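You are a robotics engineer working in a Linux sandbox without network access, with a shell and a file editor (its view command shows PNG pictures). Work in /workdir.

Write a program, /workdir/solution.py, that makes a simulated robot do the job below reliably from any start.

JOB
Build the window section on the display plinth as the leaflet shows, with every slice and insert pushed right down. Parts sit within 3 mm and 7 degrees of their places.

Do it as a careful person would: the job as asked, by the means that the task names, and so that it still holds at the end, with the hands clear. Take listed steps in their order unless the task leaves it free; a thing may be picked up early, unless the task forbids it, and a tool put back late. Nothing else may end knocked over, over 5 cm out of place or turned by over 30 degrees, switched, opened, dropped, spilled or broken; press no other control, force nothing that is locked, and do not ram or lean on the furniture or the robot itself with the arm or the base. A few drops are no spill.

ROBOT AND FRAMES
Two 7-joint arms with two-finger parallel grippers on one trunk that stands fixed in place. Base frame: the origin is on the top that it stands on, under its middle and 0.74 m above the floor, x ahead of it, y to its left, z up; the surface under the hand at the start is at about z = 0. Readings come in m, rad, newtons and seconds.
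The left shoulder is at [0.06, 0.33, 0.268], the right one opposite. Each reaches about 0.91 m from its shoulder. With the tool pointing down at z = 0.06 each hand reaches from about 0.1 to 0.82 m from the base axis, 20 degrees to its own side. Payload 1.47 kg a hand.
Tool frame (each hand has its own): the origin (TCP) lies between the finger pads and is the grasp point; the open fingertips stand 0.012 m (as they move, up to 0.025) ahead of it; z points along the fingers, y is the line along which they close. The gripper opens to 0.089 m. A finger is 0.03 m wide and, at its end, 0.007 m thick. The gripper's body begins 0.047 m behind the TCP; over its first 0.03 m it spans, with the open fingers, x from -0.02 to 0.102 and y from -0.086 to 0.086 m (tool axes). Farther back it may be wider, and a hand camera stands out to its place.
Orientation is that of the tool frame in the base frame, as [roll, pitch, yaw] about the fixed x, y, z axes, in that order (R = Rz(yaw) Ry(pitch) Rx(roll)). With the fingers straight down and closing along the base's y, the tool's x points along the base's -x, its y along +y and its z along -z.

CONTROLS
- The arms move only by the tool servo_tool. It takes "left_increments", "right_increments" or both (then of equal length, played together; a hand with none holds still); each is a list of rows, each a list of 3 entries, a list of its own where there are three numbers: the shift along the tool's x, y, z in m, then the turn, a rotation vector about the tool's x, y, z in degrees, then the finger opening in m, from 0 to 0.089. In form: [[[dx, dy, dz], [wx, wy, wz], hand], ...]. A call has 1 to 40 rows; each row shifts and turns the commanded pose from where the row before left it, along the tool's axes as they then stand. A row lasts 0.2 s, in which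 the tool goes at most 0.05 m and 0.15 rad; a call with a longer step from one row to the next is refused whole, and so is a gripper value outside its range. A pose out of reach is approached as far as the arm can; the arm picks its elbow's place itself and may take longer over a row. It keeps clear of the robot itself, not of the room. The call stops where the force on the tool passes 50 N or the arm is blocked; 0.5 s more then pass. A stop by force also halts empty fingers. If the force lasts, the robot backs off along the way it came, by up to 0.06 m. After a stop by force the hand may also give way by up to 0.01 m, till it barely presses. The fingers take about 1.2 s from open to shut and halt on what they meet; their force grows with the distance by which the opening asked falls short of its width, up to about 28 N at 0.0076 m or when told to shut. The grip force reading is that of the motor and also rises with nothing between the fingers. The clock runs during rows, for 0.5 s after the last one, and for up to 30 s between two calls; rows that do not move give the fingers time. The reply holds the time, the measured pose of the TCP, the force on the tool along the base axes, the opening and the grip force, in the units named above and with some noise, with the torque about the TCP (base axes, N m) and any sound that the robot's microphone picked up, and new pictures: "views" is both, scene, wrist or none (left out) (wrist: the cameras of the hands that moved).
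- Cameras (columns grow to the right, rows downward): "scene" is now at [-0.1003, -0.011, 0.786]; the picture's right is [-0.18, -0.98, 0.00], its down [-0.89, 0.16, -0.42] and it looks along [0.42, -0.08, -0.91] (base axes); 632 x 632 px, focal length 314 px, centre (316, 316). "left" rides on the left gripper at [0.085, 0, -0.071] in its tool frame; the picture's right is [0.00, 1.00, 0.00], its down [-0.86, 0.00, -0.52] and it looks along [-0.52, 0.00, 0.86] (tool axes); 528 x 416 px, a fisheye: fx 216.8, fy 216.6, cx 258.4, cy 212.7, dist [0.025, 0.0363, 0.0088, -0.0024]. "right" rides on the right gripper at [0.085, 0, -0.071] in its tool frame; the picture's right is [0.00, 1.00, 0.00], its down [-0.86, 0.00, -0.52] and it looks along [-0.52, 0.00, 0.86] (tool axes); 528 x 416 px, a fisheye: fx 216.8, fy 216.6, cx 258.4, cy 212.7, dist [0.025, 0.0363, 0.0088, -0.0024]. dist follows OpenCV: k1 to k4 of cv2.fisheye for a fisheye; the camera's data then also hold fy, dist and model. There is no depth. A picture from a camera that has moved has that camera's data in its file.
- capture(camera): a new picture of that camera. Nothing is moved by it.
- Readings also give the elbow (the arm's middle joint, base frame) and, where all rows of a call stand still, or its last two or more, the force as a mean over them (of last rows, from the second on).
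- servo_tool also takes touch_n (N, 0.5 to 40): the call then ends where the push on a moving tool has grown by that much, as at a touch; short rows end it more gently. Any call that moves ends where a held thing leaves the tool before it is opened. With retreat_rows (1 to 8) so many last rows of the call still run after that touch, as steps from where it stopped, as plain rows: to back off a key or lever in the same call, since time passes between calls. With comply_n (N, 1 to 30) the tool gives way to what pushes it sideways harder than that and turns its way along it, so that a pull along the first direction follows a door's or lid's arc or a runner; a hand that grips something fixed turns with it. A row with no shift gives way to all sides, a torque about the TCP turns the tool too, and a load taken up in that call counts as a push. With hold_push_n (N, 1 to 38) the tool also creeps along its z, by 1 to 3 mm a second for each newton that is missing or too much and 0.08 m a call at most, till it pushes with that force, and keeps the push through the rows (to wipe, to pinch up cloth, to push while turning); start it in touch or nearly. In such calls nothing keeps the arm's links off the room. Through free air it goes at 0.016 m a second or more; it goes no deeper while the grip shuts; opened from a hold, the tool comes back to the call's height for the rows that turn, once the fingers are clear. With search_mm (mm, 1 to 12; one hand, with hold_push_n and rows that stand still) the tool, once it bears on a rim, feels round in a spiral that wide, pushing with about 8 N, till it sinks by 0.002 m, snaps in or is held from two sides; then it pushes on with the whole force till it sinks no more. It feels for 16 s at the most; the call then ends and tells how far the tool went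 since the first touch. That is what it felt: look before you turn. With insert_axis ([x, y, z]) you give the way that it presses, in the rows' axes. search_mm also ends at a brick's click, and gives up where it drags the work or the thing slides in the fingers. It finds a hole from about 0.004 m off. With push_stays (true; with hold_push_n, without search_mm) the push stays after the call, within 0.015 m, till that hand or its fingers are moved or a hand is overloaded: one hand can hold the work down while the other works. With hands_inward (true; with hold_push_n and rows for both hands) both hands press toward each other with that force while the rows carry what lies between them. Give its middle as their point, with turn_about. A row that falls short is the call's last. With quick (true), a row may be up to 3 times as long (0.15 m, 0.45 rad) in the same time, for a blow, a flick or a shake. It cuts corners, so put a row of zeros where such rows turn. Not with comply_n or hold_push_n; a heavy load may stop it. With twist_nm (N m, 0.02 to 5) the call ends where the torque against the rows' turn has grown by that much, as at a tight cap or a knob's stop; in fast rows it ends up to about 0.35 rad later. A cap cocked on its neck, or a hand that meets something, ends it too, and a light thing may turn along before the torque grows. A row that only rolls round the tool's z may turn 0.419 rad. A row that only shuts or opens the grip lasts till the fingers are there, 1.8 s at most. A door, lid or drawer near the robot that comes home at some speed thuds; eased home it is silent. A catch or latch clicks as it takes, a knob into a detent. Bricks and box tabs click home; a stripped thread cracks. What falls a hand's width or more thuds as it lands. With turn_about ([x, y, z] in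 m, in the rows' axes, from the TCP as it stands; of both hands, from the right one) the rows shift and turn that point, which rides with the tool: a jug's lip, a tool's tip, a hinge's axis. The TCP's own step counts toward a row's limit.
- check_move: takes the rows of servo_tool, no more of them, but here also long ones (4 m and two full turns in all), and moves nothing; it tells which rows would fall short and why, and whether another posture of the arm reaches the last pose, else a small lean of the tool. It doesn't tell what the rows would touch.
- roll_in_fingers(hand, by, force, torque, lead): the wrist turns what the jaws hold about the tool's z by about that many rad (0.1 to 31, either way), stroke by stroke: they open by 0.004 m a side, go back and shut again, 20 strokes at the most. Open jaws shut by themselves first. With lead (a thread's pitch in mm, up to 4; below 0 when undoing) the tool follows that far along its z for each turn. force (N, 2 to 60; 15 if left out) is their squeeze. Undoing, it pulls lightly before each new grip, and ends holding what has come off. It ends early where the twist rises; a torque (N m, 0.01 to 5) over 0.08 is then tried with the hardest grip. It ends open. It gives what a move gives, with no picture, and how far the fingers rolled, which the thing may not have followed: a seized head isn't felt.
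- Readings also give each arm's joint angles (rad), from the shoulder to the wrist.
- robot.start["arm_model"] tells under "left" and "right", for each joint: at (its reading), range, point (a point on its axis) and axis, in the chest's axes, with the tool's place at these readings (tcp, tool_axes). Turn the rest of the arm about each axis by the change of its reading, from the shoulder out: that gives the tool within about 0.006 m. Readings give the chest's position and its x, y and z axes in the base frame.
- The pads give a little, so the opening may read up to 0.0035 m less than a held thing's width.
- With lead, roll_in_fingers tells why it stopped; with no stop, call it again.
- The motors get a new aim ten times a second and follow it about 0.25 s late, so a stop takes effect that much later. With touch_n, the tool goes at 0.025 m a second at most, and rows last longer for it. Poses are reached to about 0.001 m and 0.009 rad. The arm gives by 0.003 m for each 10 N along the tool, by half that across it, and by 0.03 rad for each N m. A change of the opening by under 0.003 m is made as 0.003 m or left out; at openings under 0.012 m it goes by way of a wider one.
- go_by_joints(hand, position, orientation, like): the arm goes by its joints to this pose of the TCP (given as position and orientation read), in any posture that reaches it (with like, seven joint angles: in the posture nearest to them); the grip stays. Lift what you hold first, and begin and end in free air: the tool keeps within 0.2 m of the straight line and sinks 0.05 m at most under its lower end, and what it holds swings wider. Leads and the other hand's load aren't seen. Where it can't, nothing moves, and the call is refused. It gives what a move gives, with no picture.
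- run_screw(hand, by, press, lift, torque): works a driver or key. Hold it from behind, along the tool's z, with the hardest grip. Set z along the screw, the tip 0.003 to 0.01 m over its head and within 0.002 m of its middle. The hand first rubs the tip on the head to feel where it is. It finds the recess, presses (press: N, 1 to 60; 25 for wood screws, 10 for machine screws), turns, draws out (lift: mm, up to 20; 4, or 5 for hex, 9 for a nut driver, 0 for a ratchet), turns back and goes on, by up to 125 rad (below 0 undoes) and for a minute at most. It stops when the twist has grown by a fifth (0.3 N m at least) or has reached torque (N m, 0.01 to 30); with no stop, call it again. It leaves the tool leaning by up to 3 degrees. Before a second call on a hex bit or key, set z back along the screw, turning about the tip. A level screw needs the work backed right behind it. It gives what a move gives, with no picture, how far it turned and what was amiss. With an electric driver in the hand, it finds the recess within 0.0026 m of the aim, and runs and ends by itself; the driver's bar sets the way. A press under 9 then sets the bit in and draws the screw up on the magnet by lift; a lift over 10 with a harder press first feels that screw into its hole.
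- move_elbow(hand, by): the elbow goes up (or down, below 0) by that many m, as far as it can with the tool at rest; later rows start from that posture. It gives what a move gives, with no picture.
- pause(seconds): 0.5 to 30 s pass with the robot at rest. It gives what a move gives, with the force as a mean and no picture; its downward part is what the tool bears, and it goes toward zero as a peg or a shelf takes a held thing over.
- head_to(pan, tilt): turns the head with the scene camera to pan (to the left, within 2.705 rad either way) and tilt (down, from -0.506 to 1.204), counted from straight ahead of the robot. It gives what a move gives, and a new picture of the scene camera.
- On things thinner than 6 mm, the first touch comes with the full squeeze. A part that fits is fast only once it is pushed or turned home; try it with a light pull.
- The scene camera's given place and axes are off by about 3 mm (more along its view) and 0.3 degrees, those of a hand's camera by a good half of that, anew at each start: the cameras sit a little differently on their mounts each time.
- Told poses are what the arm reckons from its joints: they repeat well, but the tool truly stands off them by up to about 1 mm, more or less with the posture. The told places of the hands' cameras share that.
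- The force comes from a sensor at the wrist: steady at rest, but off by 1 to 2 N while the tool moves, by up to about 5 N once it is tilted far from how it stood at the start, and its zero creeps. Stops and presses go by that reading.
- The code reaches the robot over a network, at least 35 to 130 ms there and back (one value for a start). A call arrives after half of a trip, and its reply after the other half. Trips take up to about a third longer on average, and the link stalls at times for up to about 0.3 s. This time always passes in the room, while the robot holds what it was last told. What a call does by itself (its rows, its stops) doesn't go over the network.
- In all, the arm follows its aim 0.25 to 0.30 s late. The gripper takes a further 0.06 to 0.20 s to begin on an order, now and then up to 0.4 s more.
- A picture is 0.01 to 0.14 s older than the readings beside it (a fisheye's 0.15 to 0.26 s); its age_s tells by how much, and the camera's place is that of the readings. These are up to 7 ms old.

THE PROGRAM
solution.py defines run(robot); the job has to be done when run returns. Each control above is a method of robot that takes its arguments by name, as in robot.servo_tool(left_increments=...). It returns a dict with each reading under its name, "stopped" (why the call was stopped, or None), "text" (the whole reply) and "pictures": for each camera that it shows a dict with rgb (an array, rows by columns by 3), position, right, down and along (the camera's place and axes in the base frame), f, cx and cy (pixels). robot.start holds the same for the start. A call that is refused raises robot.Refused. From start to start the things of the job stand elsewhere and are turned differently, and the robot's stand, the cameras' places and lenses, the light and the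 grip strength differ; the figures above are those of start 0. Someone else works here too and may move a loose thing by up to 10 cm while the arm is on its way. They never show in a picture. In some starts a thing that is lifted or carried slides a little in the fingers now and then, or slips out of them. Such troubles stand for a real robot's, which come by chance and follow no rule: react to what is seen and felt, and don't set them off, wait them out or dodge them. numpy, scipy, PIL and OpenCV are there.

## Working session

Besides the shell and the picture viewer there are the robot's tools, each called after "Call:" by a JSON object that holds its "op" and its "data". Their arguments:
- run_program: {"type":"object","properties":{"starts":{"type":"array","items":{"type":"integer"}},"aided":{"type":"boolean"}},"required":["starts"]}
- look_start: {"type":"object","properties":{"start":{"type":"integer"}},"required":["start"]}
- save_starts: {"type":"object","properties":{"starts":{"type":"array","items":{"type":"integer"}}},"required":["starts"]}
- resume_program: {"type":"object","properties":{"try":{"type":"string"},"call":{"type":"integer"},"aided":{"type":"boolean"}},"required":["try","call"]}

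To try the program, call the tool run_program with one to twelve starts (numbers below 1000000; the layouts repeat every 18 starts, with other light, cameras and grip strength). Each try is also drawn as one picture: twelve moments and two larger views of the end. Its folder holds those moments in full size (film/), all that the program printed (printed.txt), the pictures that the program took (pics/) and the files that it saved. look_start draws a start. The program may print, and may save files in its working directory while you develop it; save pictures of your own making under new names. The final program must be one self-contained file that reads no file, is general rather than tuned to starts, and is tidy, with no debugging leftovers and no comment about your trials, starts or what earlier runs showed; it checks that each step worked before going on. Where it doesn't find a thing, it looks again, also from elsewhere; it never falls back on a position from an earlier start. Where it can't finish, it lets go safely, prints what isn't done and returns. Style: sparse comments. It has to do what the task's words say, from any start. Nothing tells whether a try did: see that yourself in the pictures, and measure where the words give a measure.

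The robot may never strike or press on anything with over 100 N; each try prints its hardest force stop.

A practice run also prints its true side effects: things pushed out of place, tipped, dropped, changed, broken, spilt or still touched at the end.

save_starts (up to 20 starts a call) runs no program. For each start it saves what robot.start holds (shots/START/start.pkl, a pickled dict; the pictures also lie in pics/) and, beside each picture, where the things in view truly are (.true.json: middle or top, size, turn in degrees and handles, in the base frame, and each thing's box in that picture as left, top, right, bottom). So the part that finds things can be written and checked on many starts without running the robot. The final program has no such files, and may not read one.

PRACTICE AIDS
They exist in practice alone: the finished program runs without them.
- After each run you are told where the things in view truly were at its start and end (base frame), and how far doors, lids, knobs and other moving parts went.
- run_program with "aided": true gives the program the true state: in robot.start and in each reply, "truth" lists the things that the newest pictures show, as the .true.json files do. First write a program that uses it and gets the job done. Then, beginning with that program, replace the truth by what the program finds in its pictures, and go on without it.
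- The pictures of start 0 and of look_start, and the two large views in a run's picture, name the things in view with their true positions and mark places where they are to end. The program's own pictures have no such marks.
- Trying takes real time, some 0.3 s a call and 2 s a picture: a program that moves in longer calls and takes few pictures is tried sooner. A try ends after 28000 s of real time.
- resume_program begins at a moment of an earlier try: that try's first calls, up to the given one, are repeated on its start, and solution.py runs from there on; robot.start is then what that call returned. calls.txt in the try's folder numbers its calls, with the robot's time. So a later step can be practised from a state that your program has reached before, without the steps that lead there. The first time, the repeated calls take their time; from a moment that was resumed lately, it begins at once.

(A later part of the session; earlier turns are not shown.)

```bash
cd /workdir/dev; cat arm.py plan.py
```

```text
# ---------------------------------------------------------------- the arms

DOWN = np.diag([-1.0, 1.0, -1.0])
WIDEST = 0.089
USUAL_JOINTS = [0.35, -0.8, -0.7, 2.3, -0.55, 1.5, -1.7]
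BODY = [np.array(b) for b in ([[-0.022, -0.086, -0.08], [0.022, 0.086, -0.05]],
                              [[-0.022, -0.036, -0.11], [0.104, 0.036, -0.047]],
                              [[-0.05, -0.05, -0.3], [0.05, 0.05, -0.08]])]


def tool_at(p, yaw=0.0, lean=0.0):
    """The tool pointing down; a positive lean lowers the camera's side."""
    return pose(p, rot(EZ * yaw) @ rot(-EY * lean) @ DOWN)


def heading(T):
    return math.atan2(-T[0, 1], T[1, 1])


def drawn_back(tool, by):
    """The tool raised by so much along the slot between its fingers."""
    up = EZ - tool[:3, 1] * tool[2, 1]
    return shifted(tool, up * by / up[2])


def tip_ahead(gap):
    """The fingers swing on 55 mm links, so their tips advance as they close."""
    return math.sqrt(0.055 ** 2 - (gap / 2 - 0.009) ** 2) - 0.030


def finger_boxes(gap):
    tip, y = tip_ahead(gap), gap / 2
    boxes = []
    for x, y0, y1, z0, z1 in [(0.015, y, y + 0.008, tip - 0.032, tip), (0.016, y, y + 0.02, tip - 0.048, tip - 0.032),
                              (0.02, y, y + 0.042, -0.08, tip - 0.048)]:
        boxes += [np.array([[-x, y0, z0], [x, y1, z1]]), np.array([[-x, -y1, z0], [x, -y0, z1]])]
    return boxes


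def hand_boxes(gap):
    return finger_boxes(gap) + BODY


def solids(things):
    """Middles, axes and half sizes of the boxes of things given as (pose, boxes)."""
    rows = [(apply(T, box.mean(0)), T[:3, :3].T, (box[1] - box[0]) / 2) for T, boxes in things for box in boxes]
    return [np.array(column) for column in zip(*rows)]


def clearance(first, second):
    """A lower bound on the distance between two sets of solids, below zero where they overlap."""
    (a, A, ha), (b, B, hb) = first, second
    A, B = np.broadcast_arrays(A[:, None], B[None])
    across = np.cross(A[:, :, :, None], B[:, :, None]).reshape(len(a), len(b), 9, 3)
    axes = unit(np.concatenate([A, B, across + 1e-6 * EZ], 2))
    apart = np.abs(np.einsum('ijkx,ijx->ijk', axes, b[None] - a[:, None]))
    apart -= np.einsum('ijkn,in->ijk', np.abs(axes @ A.swapaxes(2, 3)), ha)
    apart -= np.einsum('ijkn,jn->ijk', np.abs(axes @ B.swapaxes(2, 3)), hb)
    return float(apart.max(2).min())


def legs(start, stops, shift, turn, ease=False):
    """Poses along stops given as (pose, unwrapped heading), at most shift and turn apart."""
    out = []
    for (A, a), (B, b) in zip([start, *stops], stops):
        Sa, Sb = rot(-EZ * a) @ A[:3, :3], rot(-EZ * b) @ B[:3, :3]
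        swing, d = rotvec(Sa.T @ Sb), B[:3, 3] - A[:3, 3]
        n = max(1, math.ceil(np.linalg.norm(d) / shift), math.ceil((abs(b - a) + np.linalg.norm(swing)) / turn))
        steps = np.array([0.5] + [1.0] * (n - 1) + [0.5]) if ease and n > 1 else np.ones(n)
        for s in np.cumsum(steps) / steps.sum():
            out.append(pose(A[:3, 3] + d * s, rot(EZ * (a + (b - a) * s)) @ Sa @ rot(swing * s)))
    return out


class Arm:
    """One arm; aim is its commanded pose and turn the unwrapped heading of that."""

    def __init__(self, robot, side, state):
        self.robot, self.side, self.state = robot, side, state
        self.sign = 1 if side == 'left' else -1
        self.camera, self.plinth, self.zero = Camera(), None, np.zeros(6)
        self.opening = self.gap
        self.aim = self.T
        self.turn = heading(self.aim)

    def reading(self, name):
        return self.state[f'{self.side}_{name}']

    @property
    def T(self):
        return pose(self.reading('position'), Rotation.from_euler('xyz', self.reading('orientation')).as_matrix())

    @property
    def gap(self):
        return self.reading('finger_gap')

    @property
    def wrench(self):
        return np.r_[self.reading('contact_force'), self.reading('torque')] - self.zero

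    def tare(self):
        self.send([self.aim] * 3)
        self.zero += self.wrench

    def near(self, T):
        return T, self.turn + wrap(heading(T) - self.turn)

    def rows(self, poses):
        rows = []
        for A, B in zip([self.aim, *poses], poses):
            step = inv(A) @ B
            rows.append([step[:3, 3].tolist(), (rotvec(step[:3, :3]) / DEG).tolist(), float(self.opening)])
        return {f'{self.side}_increments': rows}

    def reaches(self, stops):
        poses = legs((self.aim, self.turn), stops, 0.12, 0.6)
        if len(poses) > 40:
            poses = legs((self.aim, self.turn), stops, 0.5, 1.5)
        try:
            return 'short' not in self.robot.check_move(**self.rows(poses))['text']
        except self.robot.Refused:
            return False

    def send(self, poses, **options):
        """Play the poses; tells whether the tool got there unhindered."""
        try:
            self.state.update(self.robot.servo_tool(**self.rows(poses), **{'views': 'none', **options}))
        except self.robot.Refused:
            return False
        passed = min(range(len(poses)), key=lambda k: np.linalg.norm((poses[k] - self.T) @ [0.1, 0, 0, 1]))
        give = (5 + 0.8 * np.linalg.norm(self.wrench[:3])) * MM
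        arrived = not self.state['stopped'] and np.linalg.norm(self.T[:3, 3] - poses[-1][:3, 3]) < give
        for T in poses if arrived else poses[:passed + 1]:
            self.turn += wrap(heading(T) - self.turn)
        self.aim = poses[-1]
        if not arrived:
            self.aim, self.turn = self.near(self.T)
        return arrived

    def follow(self, stops, speed=1.0, **options):
        poses = legs((self.aim, self.turn), stops, 0.045 * speed, 0.14 * min(1.0, 1.3 * speed), ease=True)
        return all(self.send(poses[k:k + 40], **options) for k in range(0, len(poses), 40))

    def move(self, T, speed=1.0, **options):
        return self.follow([self.near(T)], speed, **options)

    def settle(self, T, speed=0.5):
        """Move to T in free air and take out what is left of the error, down to the arm's own steps."""
        for _ in range(3):
            if not self.move(T, speed):
                return False
            shift, twist = self.T[:3, 3] - T[:3, 3], rotvec(self.T[:3, :3] @ T[:3, :3].T)
            shift, twist = shift * (np.abs(shift) > 0.65 * MM), twist * (np.abs(twist) > 0.4 * DEG)
            if not shift.any() and not twist.any():
                break
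            self.aim = pose(T[:3, 3] + shift, rot(twist) @ T[:3, :3])
        return True

    def creep(self, goal):
        """Step down to goal, steering against the arm's give and yielding to side forces.

        Yields the height left, the force and the torque after each step."""
        slack, force, stride = np.zeros(2), np.zeros(3), 3 * MM
        for _ in range(70):
            step = goal[:3, 3] - self.T[:3, 3]
            if step[2] > -0.5 * MM:
                break
            if force[2] > 2:
                slack = np.clip(slack + 0.5 * (force[:2] * 0.25 * MM - step[:2] - slack), -2.5 * MM, 2.5 * MM)
                step[:2] = 0.8 * (step[:2] + slack) + force[:2] * 0.12 * MM
            else:
                step[:2] = (step[:2] + slack) * (np.abs(step[:2] + slack) > 0.55 * MM)
            step[2] = np.clip(step[2], -stride, -1 * MM)
            end = shifted(self.aim, step)
            if not self.send([shifted(self.aim, step / 2)] + [end] * 3):
                break
            before, (force, torque) = force, np.split(self.wrench, 2)
            stride = 4.5 * MM if force[2] > 8 and abs(force[2] - before[2]) < 1.5 else 2.5 * MM
            yield self.T[2, 3] - goal[2, 3], force, torque

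    def relax(self):
        """Take the load off by letting the aim come to where the tool is."""
        self.move(self.T, 0.1)

    def rise(self, by):
        T = drawn_back(self.aim, by)
        any(self.move(T, 0.3) for _ in range(3))

    def grip(self, opening):
        self.opening = float(np.clip(opening, 0, WIDEST))
        self.send([self.aim])

    def look(self):
        self.send([self.aim], views='wrist')
        return View(self.state['pictures'][self.side], self.camera, (self.T, finger_boxes(self.gap)))

    def home(self):
        """Take the parking place in the usual posture, from which the wrist can turn either way."""
        self.move(raised(self.aim, max(0, 0.36 - self.aim[2, 3])))
        T = tool_at((0.30, self.sign * 0.52, 0.36), self.sign * math.pi / 2)
        angles = Rotation.from_matrix(T[:3, :3]).as_euler('xyz').tolist()
        for _ in range(2):
            try:
                self.state.update(self.robot.go_by_joints(hand=self.side, position=T[:3, 3].tolist(),
                                                          orientation=angles, like=USUAL_JOINTS))
                break
            except self.robot.Refused:
                self.move(pose(T[:3, 3], self.aim[:3, :3]))
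        self.aim = self.T
        self.turn = heading(self.aim)


# ---------------------------------------------------------------- planning

# Where the fingers take each part: pad middle x, y, closing direction (degrees), width, depth of the tips, opening.
GRIPS = {
    'cill': [(2.5, -13, 0, 28, 22, 20), (2.5, -42, 0, 28, 22, 20)],
    'frame': [(-10, 0, 90, 70, 22, 62), (-10, -4, 0, 54, 22, 46), (0, 24, 0, 74, 22, 66)],
    'sash': [(4, 0, 90, 68, 22, 60), (-1, -1, 0, 48, 22, 40), (9, 22, 0, 68, 22, 60), (-10, -26, 0, 66, 22, 58)],
    'square steel': [(0, 0, 90, 31, 20, 0), (0, 0, 0, 31, 20, 0)],
    'wide steel': [(0, 0, 90, 32, 20, 0), (0, 0, 0, 41, 20, 0)],
    'yellow foam': [(0, 0, 90, 12, 20, 0), (0, 0, 0, 47, 20, 32)],
    'green foam': [(0, 0, 90, 11.5, 19, 0), (0, 0, 0, 41, 20, 26)],
    'glazing': [(-3, 0, 90, 28, 22, 25), (0, 0, 0, 70, 22, 67)],
    'bridge': [(0, 0, 0, 5, 16, 0), (0, 0, 90, 28, 12, 0)],
    'bead': [(0, -6, 0, 20, 16, 12), (-2, 0.5, 90, 23, 20, 15)],
}
# Where the fingers can span a lying slice from cut face to cut face: x, y on a wall and its outward direction.
END_GRIPS = {'cill': [(16.5, -8, 0), (-11.5, -8, 180)],
             'frame': [(17, -7, 0), (-37, 0, 180), (-10, 35, 90), (-10, -35, 270)],
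             'sash': [(23, -7, 0), (-25, 6, 180), (0, 34, 90), (0, -34, 270)]}
# The sides on which a part stands firm and can be taken again, where that isn't all four.
SIDES = {'cill': [-EY], 'frame': [-EX, EY], 'sash': [EY, -EY], 'bridge': [EY, -EY]}
BENCH = (np.eye(4), [np.array([[-1, -1, -0.1], [1, 1, 0]])])
POSTS = [(flat(x, y, k * math.pi / 4), [np.array([[-r, -0.42 * r, 0], [r, 0.42 * r, top]])]) for k in range(4)
         for x, y, r, top in [(0, 0, 0.045, 0.9), (0.06, 0.33, 0.06, 0.35), (0.06, -0.33, 0.06, 0.35)]]
POST_SOLIDS = solids(POSTS)


def heights(T, boxes):
    z = [apply(T, corners(box))[:, 2] for box in boxes]
    return np.min(z), np.max(z)


def upright(T):
    return T[2, 2] > math.cos(12 * DEG)


def posture(arm, T):
    """T with its heading wound into the wrist's range, and how awkward it is for the arm."""
    wrist = (T[:3, 3] - 0.247 * T[:3, 2])[:2]
    own, other = wrist - (0.06, arm.sign * 0.33), wrist - (0.06, -arm.sign * 0.33)
    middle = arm.sign * 2.85 + 0.7 * math.atan2(own[1], own[0])
    off = wrap(heading(T) - middle)
    tight = [0.2 - np.hypot(*own), np.hypot(*own) - 0.6, 0.13 - np.hypot(*wrist), 0.3 - np.hypot(*other)]
    lean = np.interp(math.atan2(-T[2, 0], -T[2, 2]) / DEG, [-70, -60, -45, -30, -15, 0, 15, 30, 50, 60],
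                     [99, 2.5, 1.3, 0.7, 0.3, 0, 0.7, 2.0, 2.5, 99])
    cost = (off / math.pi) ** 6 + 25 * sum(max(0, t) for t in tight) + lean + 8 * T[2, 1] ** 2
    return (T, middle + off), cost


def routes(start, goal, room, cruise, load=()):
    """Clear ways from start to goal, both (pose, heading), over the things on the bench; a load is kept low."""
    def body(T):
        return [(T, hand_boxes(0.06))] + [(T @ held, boxes) for held, boxes in load]

    def above(T, turn, level):
        return raised(T, max(0, level - min(heights(*thing)[0] for thing in body(T)))), turn

    def clear(T, margin):
        if load and clearance(solids(body(T)[1:]), POST_SOLIDS) < 0:
            return False
        return clearance(solids(body(T)), room) > margin

    def cramped(T):
        x, y = (T[:3, 3] - 0.247 * T[:3, 2])[:2]
        return min(np.hypot(x - 0.06, abs(y) - 0.33), np.hypot(T[0, 3] - 0.06, abs(T[1, 3]) - 0.33), x + 0.08) < 0.2

    def way(level, detour):
        ends = [above(*start, level), above(*goal, level)]
        bends = [(pose((detour[0], T[1, 3], T[2, 3] + detour[1]), T[:3, :3]), turn) for T, turn in ends if detour]
        return [ends[0], *bends, ends[1]]

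    a, b = way(cruise, None)
    detours = [None, (0.32, 0), (0.26, 0), (0.26, 0.12)]
    if np.hypot(*(a[0] - b[0])[:2, 3]) + 0.1 * abs(a[1] - b[1]) > 0.13 and any(map(cramped, legs(a, [b], 0.04, 0.4))):
        detours = detours[1:] + detours[:1]
    levels = [(level, 18 * MM) for level in (0.052, 0.08, 0.1) if load] + [(cruise, 6 * MM)]
    for detour in detours:
        for level, margin in levels:
            stops = way(level, detour)
            if all(clear(T, margin) for T in [stops[0][0], *legs(stops[0], stops[1:], 0.02, 0.2)]):
                yield [*stops, goal]
                break


def faces(name):
    """Each grip with how poor it is, and a frame on the face that the hand comes from: z outward, y across the pads."""
    height = SHAPES[name].height
    for rank, (x, y, direction, *size) in enumerate(GRIPS[name]):
        top, poor = flat(x * MM, y * MM, (direction - 90) * DEG, height), 0.3 * rank + (rank > 1)
        yield top, size, poor
        if SHAPES[name].turns == 1:
            yield top @ pose((0, 0, -height), rot(EY * math.pi)), size, poor
    for x, y, direction in END_GRIPS.get(name, []):
        wall = flat(x * MM, y * MM, direction * DEG, height / 2) @ pose(R=np.column_stack([EY, EZ, EX]))
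        yield wall, (height / MM, 10, height / MM - 8), 0


def resting(shape, attitude):
    """The shape's pose on the bench, over the origin."""
    T = pose(R=attitude)
    return shifted(T, -shape.middle(T) * (1, 1, 0) - EZ * heights(T, shape.boxes)[0])


class Grasp:
    """A way to hold the part that is at T: G is the tool's pose in the part's frame."""

    def __init__(self, shape, T, face, size, flip, lean):
        self.shape, self.start = shape, T
        self.width, depth, self.opening = np.multiply(size, MM)
        self.thin = self.width < 13 * MM
        self.wide = min(WIDEST, self.width + (11 if self.thin else 16) * MM)
        G = tool_at((0, 0, 0), flip * DEG, lean * DEG) @ pose((0, 0, 0.01 - tip_ahead(self.width)))
        depth += (8 if upright(T) else 24) * MM * abs(math.sin(lean * DEG))
        self.G = face @ raised(G, -depth - heights(G, finger_boxes(self.width))[0])

    def room(self, T, others, lift=0.0):
        tool = drawn_back(T @ self.G, lift)
        return min(clearance(solids([(tool, hand_boxes(gap))]), others) for gap in (self.width, self.wide))

    def back_off(self, others):
        """Hold the part higher up, as far as the bench and its neighbours demand; tells how far."""
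        for lift in np.arange(0, 25, 0.5) * MM:
            if self.room(self.start, others, lift) > 1.2 * MM:
                self.G = inv(self.start) @ drawn_back(self.start @ self.G, lift)
                return lift
        return None

    def sweep(self, T, gap):
        """What the hand, so far open, passes through on its way to or from the part at T."""
        return solids([(drawn_back(T @ self.G, lift), hand_boxes(gap)) for lift in np.arange(0, 0.1, 0.012)])

    def holds(self):
        """Whether the pads meet the part and nothing else of the hand does."""
        part, tip = solids([(np.eye(4), self.shape.boxes)]), tip_ahead(self.width)
        pad = np.array([[-0.015, -0.05, tip - 0.03], [0.015, 0.05, tip]])
        body, pads = (clearance(solids([(self.G, boxes)]), part) for boxes in (BODY, [pad]))
        return body > 3 * MM and pads < -2.5 * MM and self.frees(self.start, self.wide)

    def frees(self, T, gap):
        return clearance(self.sweep(T, gap), solids([(T, self.shape.boxes)])) > 0

    def over(self, T):
        """The tool's pose with the whole hand clear above the part at T."""
        top, tips = heights(T, self.shape.boxes)[1], heights(T @ self.G, hand_boxes(self.wide))[0]
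        return drawn_back(T @ self.G, top + 0.015 - tips)

    def short(self, T, others):
        """How far above T the part has to be let go for the fingers to stay clear."""
        for lift in np.arange(0, 36) * MM:
            if clearance(solids([(raised(T @ self.G, lift), hand_boxes(self.width + 4 * MM))]), others) > 1 * MM:
                return lift
        return None
```

```bash
cd /workdir/dev; cat job.py
```

```text
# ---------------------------------------------------------------- the job

# Waypoints (mm along the plinth's axes, from the part's place) that keep a part off its neighbours on the way down.
ENTRY = {'frame': [(3, 0, 14), (0, 0, 14)], 'sash': [(0, -3, 14), (0, 0, 14)], 'bead': [(2.5, -2.5, 14), (0, 0, 14)],
         'glazing': [(-1.5, -2.5, 15), (-1.5, 0, 15), (-1.5, 0, 5), (0.3, 0, 5)]}
SURVEYS = [[(0.26, 0.50, 135, 0), (0.48, 0.44, 90, -15), (0.45, 0.18, 90, -15), (0.22, 0.13, 180, -10)],
           [(0.20, 0.52, 180, -15), (0.40, 0.55, 180, 0), (0.40, 0.32, 135, -15), (0.32, 0.08, 90, 0)]]
PLINTH_AREA = (0.05, -0.35), (0.55, 0.35)
SEARCH_ORDER = ['holder', 'sash', 'frame', 'cill', 'glazing', 'bead', 'square steel', 'wide steel', *SLOTS]
LEVEL = [4 * MM, 4 * MM, 0.1 * MM, 0.01 * DEG, 0.01 * DEG, 8 * DEG]
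LOOSE = [3 * MM, 3 * MM, 3 * MM, 2 * DEG, 2 * DEG, 4 * DEG]
SNUG = [0.7 * MM, 0.7 * MM, 0.5 * MM, 0.5 * DEG, 0.5 * DEG, 1 * DEG]
IN_SLOT = [3 * MM, 3 * MM, 0.1 * MM, 2 * DEG, 2 * DEG, 3 * DEG]
TUMBLED = [5 * MM, 5 * MM, 5 * MM, 8 * DEG, 8 * DEG, 8 * DEG]
ROUGH = [10 * MM, 10 * MM, 10 * MM, 8 * DEG, 8 * DEG, 8 * DEG]
CLOSE = (8, 5, 3, 2, 1.5)
SURE = 0.45
LEANS = range(-90, 91, 15)

# Finger opening (mm) for pressing a part down, and the most that may take (N).
PRESSES = {'square steel': (22, 44), 'wide steel': (22, 44), 'yellow foam': (14, 44), 'green foam': (14, 44),
           'bridge': (0, 10), 'bead': (6, 10)}

Plan = collections.namedtuple('Plan', 'cost arm grasp pick put end short final')


class Mishap(Exception):
    """A step went wrong in a way that a new attempt may mend."""


def is_insert(name):
    return SEATS[name][0] != 'plinth'


def either_way_up(name, T):
    """T and, for a part that is the same upside down, that pose too; the more upright one first."""
    return sorted([T] + [SHAPES[name].upended(T)] * (SHAPES[name].turns > 1), key=lambda T: -T[2, 2])


def best_of(matches):
    return max(matches, key=lambda found: found[1], default=(None, 0.0))


class Job:
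    def __init__(self, robot):
        self.robot, self.state = robot, dict(robot.start)
        self.arms = [Arm(robot, side, self.state) for side in ('right', 'left')]
        self.arm, self.held = self.arms[0], None
        self.where, self.last_seen, self.built = {}, {}, []

    # ---- the bench as it is known

    def things(self, but=(), near=None):
        things = [(T, SHAPES[name].boxes) for name, T in self.where.items() if name not in but]
        things.append((self.where['plinth'], SLAB + [WALL]))
        return [thing for thing in things if near is None or np.linalg.norm(thing[0][:3, 3] - near[:3, 3]) < 0.25]

    def room(self, but=()):
        return solids(self.things(but) + [BENCH])

    def whole_bench(self):
        P = apply(self.where['plinth'], corners(TOP))[:, :2]
        return np.array([np.maximum(P.min(0), (-0.03, -1)), P.max(0)])

    def routes(self, start, goal, name=None, held=None):
        tops = [heights(T, SHAPES[part].boxes)[1] for part, T in self.where.items() if part in SEATS and part != name]
        load = [(held, SHAPES[name].boxes)] if name else []
        return routes(start, goal, self.room([name]), max(0.128, max(tops, default=0) + 0.014), load)

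    def seats(self, name):
        host, x, y = SEATS[name]
        T, turns = self.where[host], SHAPES[name].turns
        at = apply(T, (x * MM, y * MM, 0))
        return [flat(at[0], at[1], yaw_of(T) + 2 * math.pi * k / turns, DECK) for k in range(turns)]

    def nearest_seat(self, name, T):
        return min(self.seats(name), key=lambda seat: np.linalg.norm(seat - T))

    def error(self, name, T):
        """How far the part at T is off its place: sideways, upward and in angle."""
        seat, shape = self.nearest_seat(name, T), SHAPES[name]
        off = shape.middle(T) - shape.middle(seat)
        return np.hypot(*off[:2]), off[2], np.linalg.norm(rotvec(seat[:3, :3].T @ T[:3, :3]))

    def seated(self, name, T):
        sideways, up, angle = self.error(name, T)
        return sideways < (2.3 if name == 'bridge' else 3) * MM and up < 2 * MM and angle < 5.5 * DEG

    def started(self, name, T):
        """Whether all that the part needs is a push."""
        sideways, up, angle = self.error(name, T)
        if is_insert(name):
            return sideways < 5 * MM and up < SHAPES[SEATS[name][0]].height and angle < 8 * DEG
        return name in PRESSES and up < 12 * MM and self.seated(name, raised(T, -up))

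    def forget(self, name):
        self.last_seen[name] = SHAPES[name].middle(self.where.pop(name))

    # ---- moving about

    def go(self, T, name=None):
        arm = self.arm
        for stops in self.routes((arm.aim, arm.turn), posture(arm, T)[0], name, self.held):
            if arm.reaches(stops):
                return arm.follow(stops, 0.6 if name else 1.0)
        return False

    def park(self):
        arm, T = self.arm, tool_at((0.30, self.arm.sign * 0.52, 0.30), self.arm.sign * math.pi / 2)
        if np.linalg.norm(arm.aim - T) > 0.1 and not self.go(T):
            arm.home()

    def use(self, arm):
        """Park the other arm, and take this arm's own reckoning of the plinth."""
        if arm is not self.arm:
            self.park()
        self.arm = arm
        if arm.plinth is not None:
            change = arm.plinth @ inv(self.where['plinth'])
            for name in ['plinth', *self.built]:
                self.where[name] = change @ self.where[name]

    # ---- looking

    def survey(self, stations):
        views, sign = [], self.arm.sign
        self.arm.opening = WIDEST
        for x, y, yaw, lean in stations:
            if any(self.go(tool_at((x, sign * y, z), sign * yaw * DEG, lean * DEG)) for z in (0.24, 0.33)):
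                views.append(self.arm.look())
        return views

    def circle(self, p, z, headings, back=0.03):
        """Pictures of the point p from those of the headings that can be reached."""
        poses = [tool_at(np.r_[p[:2], z] - rot(EZ * yaw) @ EX * back, yaw) for yaw in headings]
        poses.sort(key=lambda T: posture(self.arm, T)[0][1])
        ends = [abs(posture(self.arm, T)[0][1] - self.arm.turn) for T in (poses[0], poses[-1])]
        return [self.arm.look() for T in poses[::1 if ends[0] < ends[1] else -1] if self.go(T)]

    def around(self, p, z, first, back):
        """As circle, all the way round, with the help of the other arm where this one doesn't reach."""
        views = []
        for arm in sorted(self.arms, key=lambda arm: -arm.sign * p[1] - 0.4 * (arm is self.arm)):
            if len(views) < 2:
                self.use(arm)
                arm.opening = WIDEST
                views += self.circle(p, z, first + np.arange(4) * math.pi / 2, back)
        return views

    def side_view(self, name, T):
        """One more picture of the part at T, from a quarter turn away."""
        arm, shape = self.arm, SHAPES[name]
        p = np.r_[shape.middle(T)[:2], max(0.15, heights(T, shape.boxes)[1] + 0.04)]
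        poses = [tool_at(p, arm.turn + k * 70 * DEG) for k in (-1, 1)]
        poses.sort(key=lambda T: posture(arm, T)[1] + abs(posture(arm, T)[0][1] - arm.turn))
        return [arm.look()] if any(map(self.go, poses)) else []

    def match(self, name, views, guesses, sigma, reaches=CLOSE):
        """The best of the poses that the guesses lead to, and the share of its edges that the pictures show."""
        found = []
        for guess in guesses if views else ():
            P = apply(guess, SHAPES[name].points[::20])
            near = sorted(views, key=lambda v: -v.sees(P) / np.linalg.norm(v.T[:3, 3] - P.mean(0)))[:5]
            T, share, count = fit(near, SHAPES[name], guess, sigma, reaches, blockers=self.things([name], guess))
            found.append((T, share * min(1, count / max(50, len(P) * len(near)))))
        return best_of(found)

    def locate(self, name, views, area, base=0.0):
        """The best match of a thing standing on the bench, or of a part from the holder in its slot."""
        if name in SLOTS:
            holders = [self.where['holder'] @ flat(0, 0, turn) for turn in (0, math.pi) if 'holder' in self.where]
            return self.match(name, views, [T @ SLOTS[name] for T in holders], IN_SLOT)
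        others = self.things([name, *SLOTS] if name == 'holder' else [name])[:-1 if base else None] + POSTS
        found = [(*self.match(name, views, [guess], LEVEL, (5, 3, 2, 1.5)), score)
                 for score, guess in candidates(views, SHAPES[name], *area, others, count=6, base=base)]
        return max(found, key=lambda f: f[1] + f[2] / 2)[:2]

    def or_grounded(self, name, poses):
        """Each pose, and the same put down on the bench or the plinth's deck, squarely if it is nearly so."""
        shape = SHAPES[name]
        for T in poses:
            yield T
            middle, up = shape.middle(T), max([*T[:3, :3].T, *-T[:3, :3].T], key=lambda axis: axis[2])
            T = pose(middle, rot(np.cross(up, EZ) * (up[2] > 0.97))) @ pose(-middle) @ T
            inside = np.abs(apply(inv(self.where['plinth']), middle)) < SLAB[0][1]
            yield raised(T, DECK * inside[:2].all() - heights(T, shape.boxes)[0])

    def search(self, name, views, area):
        """The best match of a part that may have come to rest anywhere and anyhow."""
        shape, found = SHAPES[name], [self.locate(name, views, area)]
        if found[0][1] < 0.8:
            seat = self.seats(name)[0]
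            if np.all((area[0] < seat[:2, 3]) & (seat[:2, 3] < area[1])):
                lifts = np.arange(0, 60 if name in PRESSES else 15, 6) * MM
                matches = [self.match(name, views, [raised(seat, lift)], LOOSE) for lift in lifts]
                found += [(T, share) for T, share in matches if T[2, 3] > DECK - 3 * MM]
            found.append(self.locate(name, views, area, DECK))
            for guesses in tumbled(views, shape, *area, self.things([name]) + POSTS):
                rough = self.match(name, views, self.or_grounded(name, guesses), ROUGH, (16, 12, *CLOSE))[0]
                guesses = self.or_grounded(name, guesses + look_alikes(shape, rough))
                found.append(self.match(name, views, guesses, TUMBLED))
        return best_of(found)

    def take_stock(self, views):
        for name in SEARCH_ORDER:
            if name not in self.where:
                T, share = self.locate(name, views, self.whole_bench())
                if share > 0.38:
                    self.where[name] = T

    def study_plinth(self):
        """Set the arm's camera right by the plinth's pegs; returns the pictures taken."""
        arm, plinth, wide = self.arm, SHAPES['plinth'], []
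        for stations in SURVEYS:
            wide += self.survey(stations)
            if stations is not SURVEYS[0]:
                self.where['plinth'] = candidates(wide, plinth, *PLINTH_AREA)[0][1]
            p = apply(self.where['plinth'], (0, -0.03, 0))
            close = self.circle(p, 0.15, np.array([0, 0.5, 1]) * math.pi * arm.sign, 0.0)
            if close and fit(close, plinth, self.where['plinth'], LEVEL, (16, 12, *CLOSE))[1] > 0.08:
                close += self.circle(p, 0.06, np.array([0, 0.5]) * math.pi * arm.sign, -0.02)
                rough = candidates(close, plinth, *self.where['plinth'][:2, 3] + [[-0.03], [0.03]])[0][1]
                arm.plinth = calibrate(close + wide, calibrate(close, rough))
                if fit(close, plinth, arm.plinth, LEVEL, (1.5,))[1] > 0.28:
                    self.use(arm)
                    return close + wide
            arm.camera.mount[:] = np.eye(4)
        raise Mishap('the plinth is not to be seen')

    def prepare(self):
        for arm in self.arms:
            arm.home()
        self.state.update(self.robot.head_to(pan=0.0, tilt=1.1))
        scene, views = View(self.state['pictures']['scene'], Camera()), []
        self.where['leaflet'] = leaflet_in(scene)
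        self.where['plinth'] = candidates([scene], SHAPES['plinth'], *PLINTH_AREA, cell=3 * MM)[0][1]
        for arm in self.arms:
            self.use(arm)
            views += self.study_plinth()
        self.where['leaflet'] = self.match('leaflet', views, [self.where['leaflet']], LEVEL, (12, 8, 5, 3))[0]
        self.take_stock(views)
        if any(name not in self.where for name in SEATS):
            for arm in self.arms[::-1]:
                self.use(arm)
                views += self.survey(SURVEYS[1])
            self.take_stock(views)

    def follow_holder(self, views, area):
        old, (T, share) = self.where['holder'], self.locate('holder', views, area)
        if share > SURE:
            change = T @ flat(0, 0, math.pi * (T[:2, 0] @ old[:2, 0] < 0)) @ inv(old)
            for name in {'holder', *SLOTS} & set(self.where) - set(self.built):
                self.where[name] = change @ self.where[name]

    def follow_neighbours(self, fallen, views):
        """A part that fell may have nudged those that stand by."""
        for name in SEARCH_ORDER:
            if name in SEATS and name in self.where and name not in [fallen, *self.built, *SLOTS]:
                p = self.where[name][:2, 3]
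                if np.linalg.norm(p - self.where[fallen][:2, 3]) < 0.14:
                    T, share = self.locate(name, views, p + [[-0.04], [0.04]])
                    self.where[name] = T if share > 0.5 else self.where[name]

    def find(self, name):
        """Search round the place where the part was last seen, or else the whole bench."""
        shape, p, views = SHAPES[name], self.last_seen.pop(name, None), []
        if p is None:
            for arm in sorted(self.arms, key=lambda arm: arm is not self.arm):
                self.use(arm)
                views += self.survey(SURVEYS[0] + SURVEYS[1][::-1])
            T, share = self.search(name, views, self.whole_bench()) if views else (None, 0)
            if share < 0.25:
                raise Mishap('it is not to be seen')
            p = shape.middle(T)
        views, area = self.around(p, 0.17, 0, 0.03) or views, p[:2] + [[-0.16], [0.16]]
        if not views:
            raise Mishap('it is out of reach')
        if name in SLOTS and 'holder' in self.where:
            self.follow_holder(views, area)
        T, share = self.search(name, views, area)
        if share > 0.3 and (share < 0.65 or shape.turns == 1 or not upright(T) or T[2, 3] > 8 * MM):
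            self.where[name] = T
            views += self.around(shape.middle(T), heights(T, shape.boxes)[1] + 0.09, math.pi / 4, 0.06)
            del self.where[name]
            T, share = self.match(name, views, self.or_grounded(name, look_alikes(shape, T)), LOOSE)
        if share < SURE:
            raise Mishap('it is not to be seen')
        if name == 'glazing' and not upright(T):
            T = max(T, shape.upended(T), key=lambda T: pale_edges(views, T))
        self.where[name] = either_way_up(name, T)[0]
        self.follow_neighbours(name, views)

    # ---- choosing a way

    def free_spot(self, name, arm):
< truncated lines 298-316 >
...m)) + 60 * lift

    def ends(self, name, grasp, room, arm, spot):
        """Where the part may go next: the pose, how far short of it to let go, whether it is its place, the detour."""
        standing, gap = upright(grasp.start), grasp.width + 4 * MM
        if name == 'bridge' or standing and (grasp.thin or name not in SLOTS):
            for seat in self.seats(name):
                short = grasp.short(seat, room)
                if short is not None and (short < 14 * MM or name in SLOTS or is_insert(name)):
                    yield seat, short, True, 0
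        sides = [] if standing else SIDES.get(name, [EX, EY, -EX, -EY])
        rests = [(rot(np.cross(EZ, side) * math.pi / 2), 10) for side in sides] + [(np.eye(3), 2)] * (name != 'bridge')
        for attitude, penalty in rests + [(grasp.start[:3, :3], 20)] * (not standing):
            rest = resting(grasp.shape, attitude)
            if (rest @ grasp.G)[2, 2] > -0.4 or not grasp.frees(rest, gap):
                continue
            for k in range(8):
                end, detour = spot @ flat(0, 0, k * math.pi / 4) @ rest, penalty
                if not upright(end):
                    top = math.atan2(end[1, 2], end[0, 2])
                    regrips = [tool_at(end[:3, 3], top, 45 * DEG), tool_at(end[:3, 3], top + math.pi, -45 * DEG)]
                    detour += sum(posture(arm, T)[1] for T in regrips)
                if grasp.room(raised(end, 8 * MM), room) > 7 * MM:
                    yield end, grasp.short(end, room) or 0.0, False, detour

    def plans(self, name):
        room, found = self.room([name]), []
        spots = {arm: self.free_spot(name, arm) for arm in self.arms}
        for (grasp, poor), arm in itertools.product(self.grasps(name, room), self.arms):
            pick, effort = posture(arm, grasp.start @ grasp.G)
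            effort += poor + np.interp(-arm.sign * grasp.start[1, 3], [0, 0.2, 0.6], [0, 0.2, 5])
            for end, short, final, detour in self.ends(name, grasp, room, arm, spots[arm]) if effort < 7 else ():
                put, strain = posture(arm, raised(end @ grasp.G, short))
                cost = effort + strain + 10 * short + 0.05 * abs(pick[1] - put[1]) + detour
                found.append(Plan(cost, arm, grasp, pick, put, end, short, final))
        return sorted(found, key=lambda plan: plan.cost)

    def choose(self, name):
        """The easiest plan that an arm can follow, with its ways to the part and on from there."""
        ways, checks = {}, 0
        for plan in self.plans(name):
            arm, grasp = plan.arm, plan.grasp
            if checks > 80:
                break
            self.use(arm)
            if (arm, grasp) not in ways:
                ways[arm, grasp] = None
                for stops in itertools.islice(self.routes((arm.aim, arm.turn), plan.pick), 2):
                    checks += 1
                    if arm.reaches(stops):
                        ways[arm, grasp] = stops
                        break
            there = ways[arm, grasp]
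            for onward in itertools.islice(self.routes(plan.pick, plan.put, name, inv(grasp.G)), 2) if there else ():
                checks += 1
                if arm.reaches(there + onward):
                    return plan, there, onward
        self.forget(name)
        raise Mishap('no arm can take it')

    # ---- handling

    def take(self, name, plan, there):
        arm, grasp, expected = plan.arm, plan.grasp, plan.grasp.start
        arm.opening = grasp.wide
        over = (grasp.over(expected), plan.pick[1])
        if not arm.follow(there[:-1] + [over]):
            raise Mishap('the arm was stopped on its way')
        views, sigma = [arm.look()], LEVEL
        if name in SLOTS or not upright(expected):
            views, sigma = views + self.side_view(name, expected), IN_SLOT
            self.go(over[0])
        T, share = self.match(name, views, [expected], sigma)
        if share < SURE:
            self.forget(name)
            raise Mishap('it is not where it was')
        self.where[name] = T
        if grasp.room(T, self.room([name])) < -0.5 * MM:
            raise Mishap('it has shifted')
        if arm.settle(grasp.over(T)):
            arm.move(T @ grasp.G, 0.3, touch_n=4)
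        if np.linalg.norm((arm.T - T @ grasp.G)[:3, 3]) < 4 * MM:
            arm.grip(grasp.opening)
            if self.holding(grasp):
                slip = inv(arm.T) @ T @ grasp.G
                self.held = pose(slip[:3, 3] * (1, 0, 1), rot(rotvec(slip[:3, :3]) * EY)) @ inv(grasp.G)
                self.forget(name)
                return T
            arm.grip(grasp.wide)
        arm.move(grasp.over(T), 0.3)
        self.forget(name)
        raise Mishap('the fingers missed it')

    def holding(self, grasp):
        return max(grasp.opening + 1.2 * MM, grasp.width - 13 * MM) < self.arm.gap < grasp.width + 4 * MM

    def check_hold(self, grasp):
        if not self.holding(grasp):
            raise Mishap('it slipped out of the fingers')

    def track(self, name, grasp):
        """Look at the part in the hand and take in how it has slid."""
        arm, shape, view = self.arm, SHAPES[name], self.arm.look()
        self.check_hold(grasp)
        if grasp.thin:
            self.held = edge_on(view, shape, arm.T, self.held)
        else:
            self.held = in_hand(view, shape, arm.T, self.held, self.things(near=arm.T))
        return view

    def sight(self, name, plan):
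        """Where the part has to end, as seen from above that place."""
        view, host = self.track(name, plan.grasp), SEATS[name][0]
        if not plan.final:
            return plan.end
        end, blockers = self.nearest_seat(name, plan.end), self.things([host])[:-1]
        blockers.append((self.arm.T @ self.held, SHAPES[name].boxes))
        doubt = [MM, MM, 0.3 * MM, 1e-4, 1e-4, 0.5 * DEG]
        T, share, count = fit([view], SHAPES[host], self.where[host], doubt, (4, 3, 2, 1.5), blockers=blockers)
        if share > 0.4 and count > 40:
            end = T @ inv(self.where[host]) @ end
            end[2, 3] = DECK
        elif is_insert(name):
            raise Mishap(f'the {host} is not in its place')
        return end

    def hover(self, name, end):
        """The height over end at which the part is clear of everything round that place."""
        part = solids([(end, SHAPES[name].boxes)])
        tops = [heights(T, [box])[1] for T, boxes in self.things(near=end) for box in boxes
                if clearance(solids([(T, [box])]), part) < 4.5 * MM]
        return max(0.03, *tops, 0.03) + 6 * MM - heights(end, SHAPES[name].boxes)[0]

    def push(self, goal, limit):
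        """Creep down to goal or till the force passes the limit; tells how far off its middle the foot then bears."""
        for _, force, torque in self.arm.creep(goal):
            if force[2] > limit:
                foot = (self.arm.T @ self.held - self.arm.T)[:3, 3]
                return np.cross(EZ, torque - np.cross(foot, force)) / force[2]
        return np.zeros(3)

    def lower(self, name, plan, hover):
        """Bring the part down in its place, an insert far enough into its chamber to stand there."""
        arm, bias, axes = self.arm, np.zeros(3), self.where['plinth'][:3, :3]
        insert, mouth = plan.final and is_insert(name), SHAPES[SEATS[name][0]].height
        stop = max(plan.short, mouth - 24 * MM) if insert else plan.short
        path = [np.array([x * MM, y * MM, max(z * MM, stop)]) for x, y, z in ENTRY.get(name, []) if plan.final]
        path.append(np.r_[path[-1][:2] if path else (0, 0), mouth + 3 * MM if insert else stop or -3 * MM])
        for _ in range(6):
            end = self.sight(name, plan)
            goal = shifted(end @ inv(self.held), bias)
            arm.settle(shifted(goal, axes @ np.r_[path[0][:2], hover]))
            arm.tare()
            all(arm.move(shifted(goal, axes @ p), 0.1, touch_n=8) for p in path)
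            self.check_hold(plan.grasp)
            lever = self.push(raised(goal, stop), 6 if insert else 12)
            if name == 'bridge' and plan.final and (arm.T @ self.held - end)[2, 3] < stop + 10 * MM:
                return arm.relax()
            self.track(name, plan.grasp)
            off = (arm.T @ self.held - end)[:3, 3]
            if insert and off[2] < mouth - 1.8 * MM:
                self.push(raised(arm.T, stop - off[2]), 30)
                off = (arm.T @ self.held - end)[:3, 3]
            arm.relax()
            if off[2] < (mouth - 5 * MM if insert else stop + (2 if plan.final else 4) * MM):
                if not stop or insert or not plan.final or np.hypot(*off[:2]) < 2.3 * MM:
                    return
            bias = 0.7 * bias - unit(lever) * 1.5 * MM
            hover = min(hover, off[2] + 6 * MM) if insert else hover
            arm.move(raised(arm.aim, hover - off[2]), 0.2)
        raise Mishap('it does not go in')

    def release(self, name, grasp):
        arm = self.arm
        self.where[name], self.held = arm.T @ self.held, None
        arm.grip(min(WIDEST, grasp.width + 4 * MM))
        arm.rise(grasp.over(self.where[name])[2, 3] - (self.where[name] @ grasp.G)[2, 3] + 5 * MM)

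    def abandon(self, name, grasp, origin):
        """Set the part down where it came from, if it is still in the fingers."""
        arm = self.arm
        self.state.update(self.robot.pause(seconds=1))
        with contextlib.suppress(Mishap):
            self.check_hold(grasp)
            self.go(raised(origin @ inv(self.held), 0.03), name)
            self.track(name, grasp)
            if np.linalg.norm((arm.T @ self.held - origin)[:2, 3]) < 0.02:
                arm.settle(raised(origin @ inv(self.held), 0.03))
            arm.move(raised(arm.aim, -heights(arm.T @ self.held, SHAPES[name].boxes)[0] - 2 * MM), 0.1, touch_n=5)
            self.release(name, grasp)
            return self.forget(name)
        self.last_seen[name], self.held = arm.T[:3, 3], None

    def inspect(self, name, guesses, sigma):
        """See how the part stands now that the hand has left it."""
        views = [self.arm.look()]
        T, share = self.match(name, views, guesses, sigma)
        if share < SURE or name in SLOTS or not (self.seated(name, T) or self.started(name, T)):
            views += self.side_view(name, guesses[0])
            T, share = self.match(name, views, guesses, sigma)
        if share < SURE:
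            self.forget(name)
            raise Mishap('it did not stay where it was put')
        self.where[name] = T

    def transfer(self, name):
        plan, there, onward = self.choose(name)
        arm, grasp = plan.arm, plan.grasp
        origin = self.take(name, plan, there)
        try:
            if not arm.move(raised(arm.aim, onward[0][0][2, 3] - arm.aim[2, 3]), 0.4):
                raise Mishap('the lift was cut short')
            self.track(name, grasp)
            if not arm.follow(onward[1:-1], 0.6):
                raise Mishap('the carry was cut short')
            self.track(name, grasp)
            hover = self.hover(name, plan.end)
            if not arm.move(raised(plan.end @ inv(self.held), hover), 0.5):
                raise Mishap('the carry was cut short')
            self.lower(name, plan, hover)
        except Mishap:
            self.abandon(name, grasp, origin)
            raise
        self.release(name, grasp)
        if not plan.final:
            self.inspect(name, [plan.end], LEVEL)
        elif is_insert(name):
            self.inspect(name, [raised(plan.end, self.where[name][2, 3] - DECK)], SNUG)
        else:
            self.inspect(name, [self.where[name], plan.end] if plan.short else [self.where[name]], LOOSE)

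    def press(self, name):
        """Push a started part right down with the fingertips; tells whether they got there."""
        arm, T, height, plinth = self.arm, self.where[name], SHAPES[name].height, self.where['plinth']
        top, narrow, limit = apply(T, (0, 0, height)), 'steel' not in name, PRESSES[name][1]
        arm.opening = PRESSES[name][0] * MM
        at = np.r_[top[:2], DECK + height + tip_ahead(arm.opening)] - narrow * 7.5 * MM * plinth[:3, 1]
        poses = [tool_at(at, yaw_of(plinth) + yaw * DEG) for yaw in ((90, 270) if narrow else (45, 135, 225, 315))]
        poses.sort(key=lambda P: posture(arm, P)[1] + 0.1 * abs(posture(arm, P)[0][1] - arm.turn))
        proud = top[2] - DECK - height
        home = next((P for P in poses if self.go(raised(P, proud + 0.025))), None)
        if home is None:
            raise Mishap('no way to press it')
        if arm.move(raised(home, proud + 6 * MM), 0.2, touch_n=4):
            arm.settle(raised(home, proud + 6 * MM))
        arm.tare()
        felt = [0.0]
        for left, force, _ in arm.creep(raised(home, -0.7 * MM if narrow else -1.5 * MM)):
            felt.append(force[2])
            if force[2] > limit or left < 2.5 * MM and force[2] > np.median(felt[-5:]) + 3:
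                break
        proud = max(0.0, arm.T[2, 3] - home[2, 3])
        arm.relax()
        arm.rise(0.04)
        self.where[name] = raised(self.nearest_seat(name, T), proud)
        self.inspect(name, [self.where[name], T if is_insert(name) else raised(T, DECK + proud - T[2, 3])], SNUG)
        return proud < 1.2 * MM

    def install(self, name, pressed):
        mishaps = collections.Counter()
        for _ in range(24):
            try:
                if name not in self.where:
                    self.find(name)
                T = self.where[name]
                if pressed and self.seated(name, T):
                    self.where[name] = self.nearest_seat(name, T)
                    return self.built.append(name)
                if self.started(name, T):
                    pressed = self.press(name) or not is_insert(name)
                else:
                    self.transfer(name)
            except Mishap as mishap:
                print(f'{name}: {mishap}')
                mishaps[str(mishap)] += 1
                if mishaps[str(mishap)] > 5:
                    break
        raise Mishap(f'the {name} could not be fitted')

    def review(self):
        """Look over the whole section, and fit again what has come out of its place."""
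        views = self.around(apply(self.where['plinth'], (0, -0.03, 0)), 0.17, 0, 0.03)
        for name in SEATS:
            T, share = self.match(name, views, [self.where[name]], LOOSE)
            if share < 0.3 or share > SURE and not self.seated(name, T):
                self.built.remove(name)
                self.forget(name)
                self.install(name, pressed=True)


def run(robot):
    job = Job(robot)
    try:
        job.prepare()
        for name in SEATS:
            job.install(name, pressed=not is_insert(name))
        job.review()
    except Mishap as mishap:
        print(f'Stopped: {mishap}.')
    job.park()
    missing = [name for name in SEATS if name not in job.built]
    print(f'Not done: {", ".join(missing)}.' if missing else 'The window section is built.')
```

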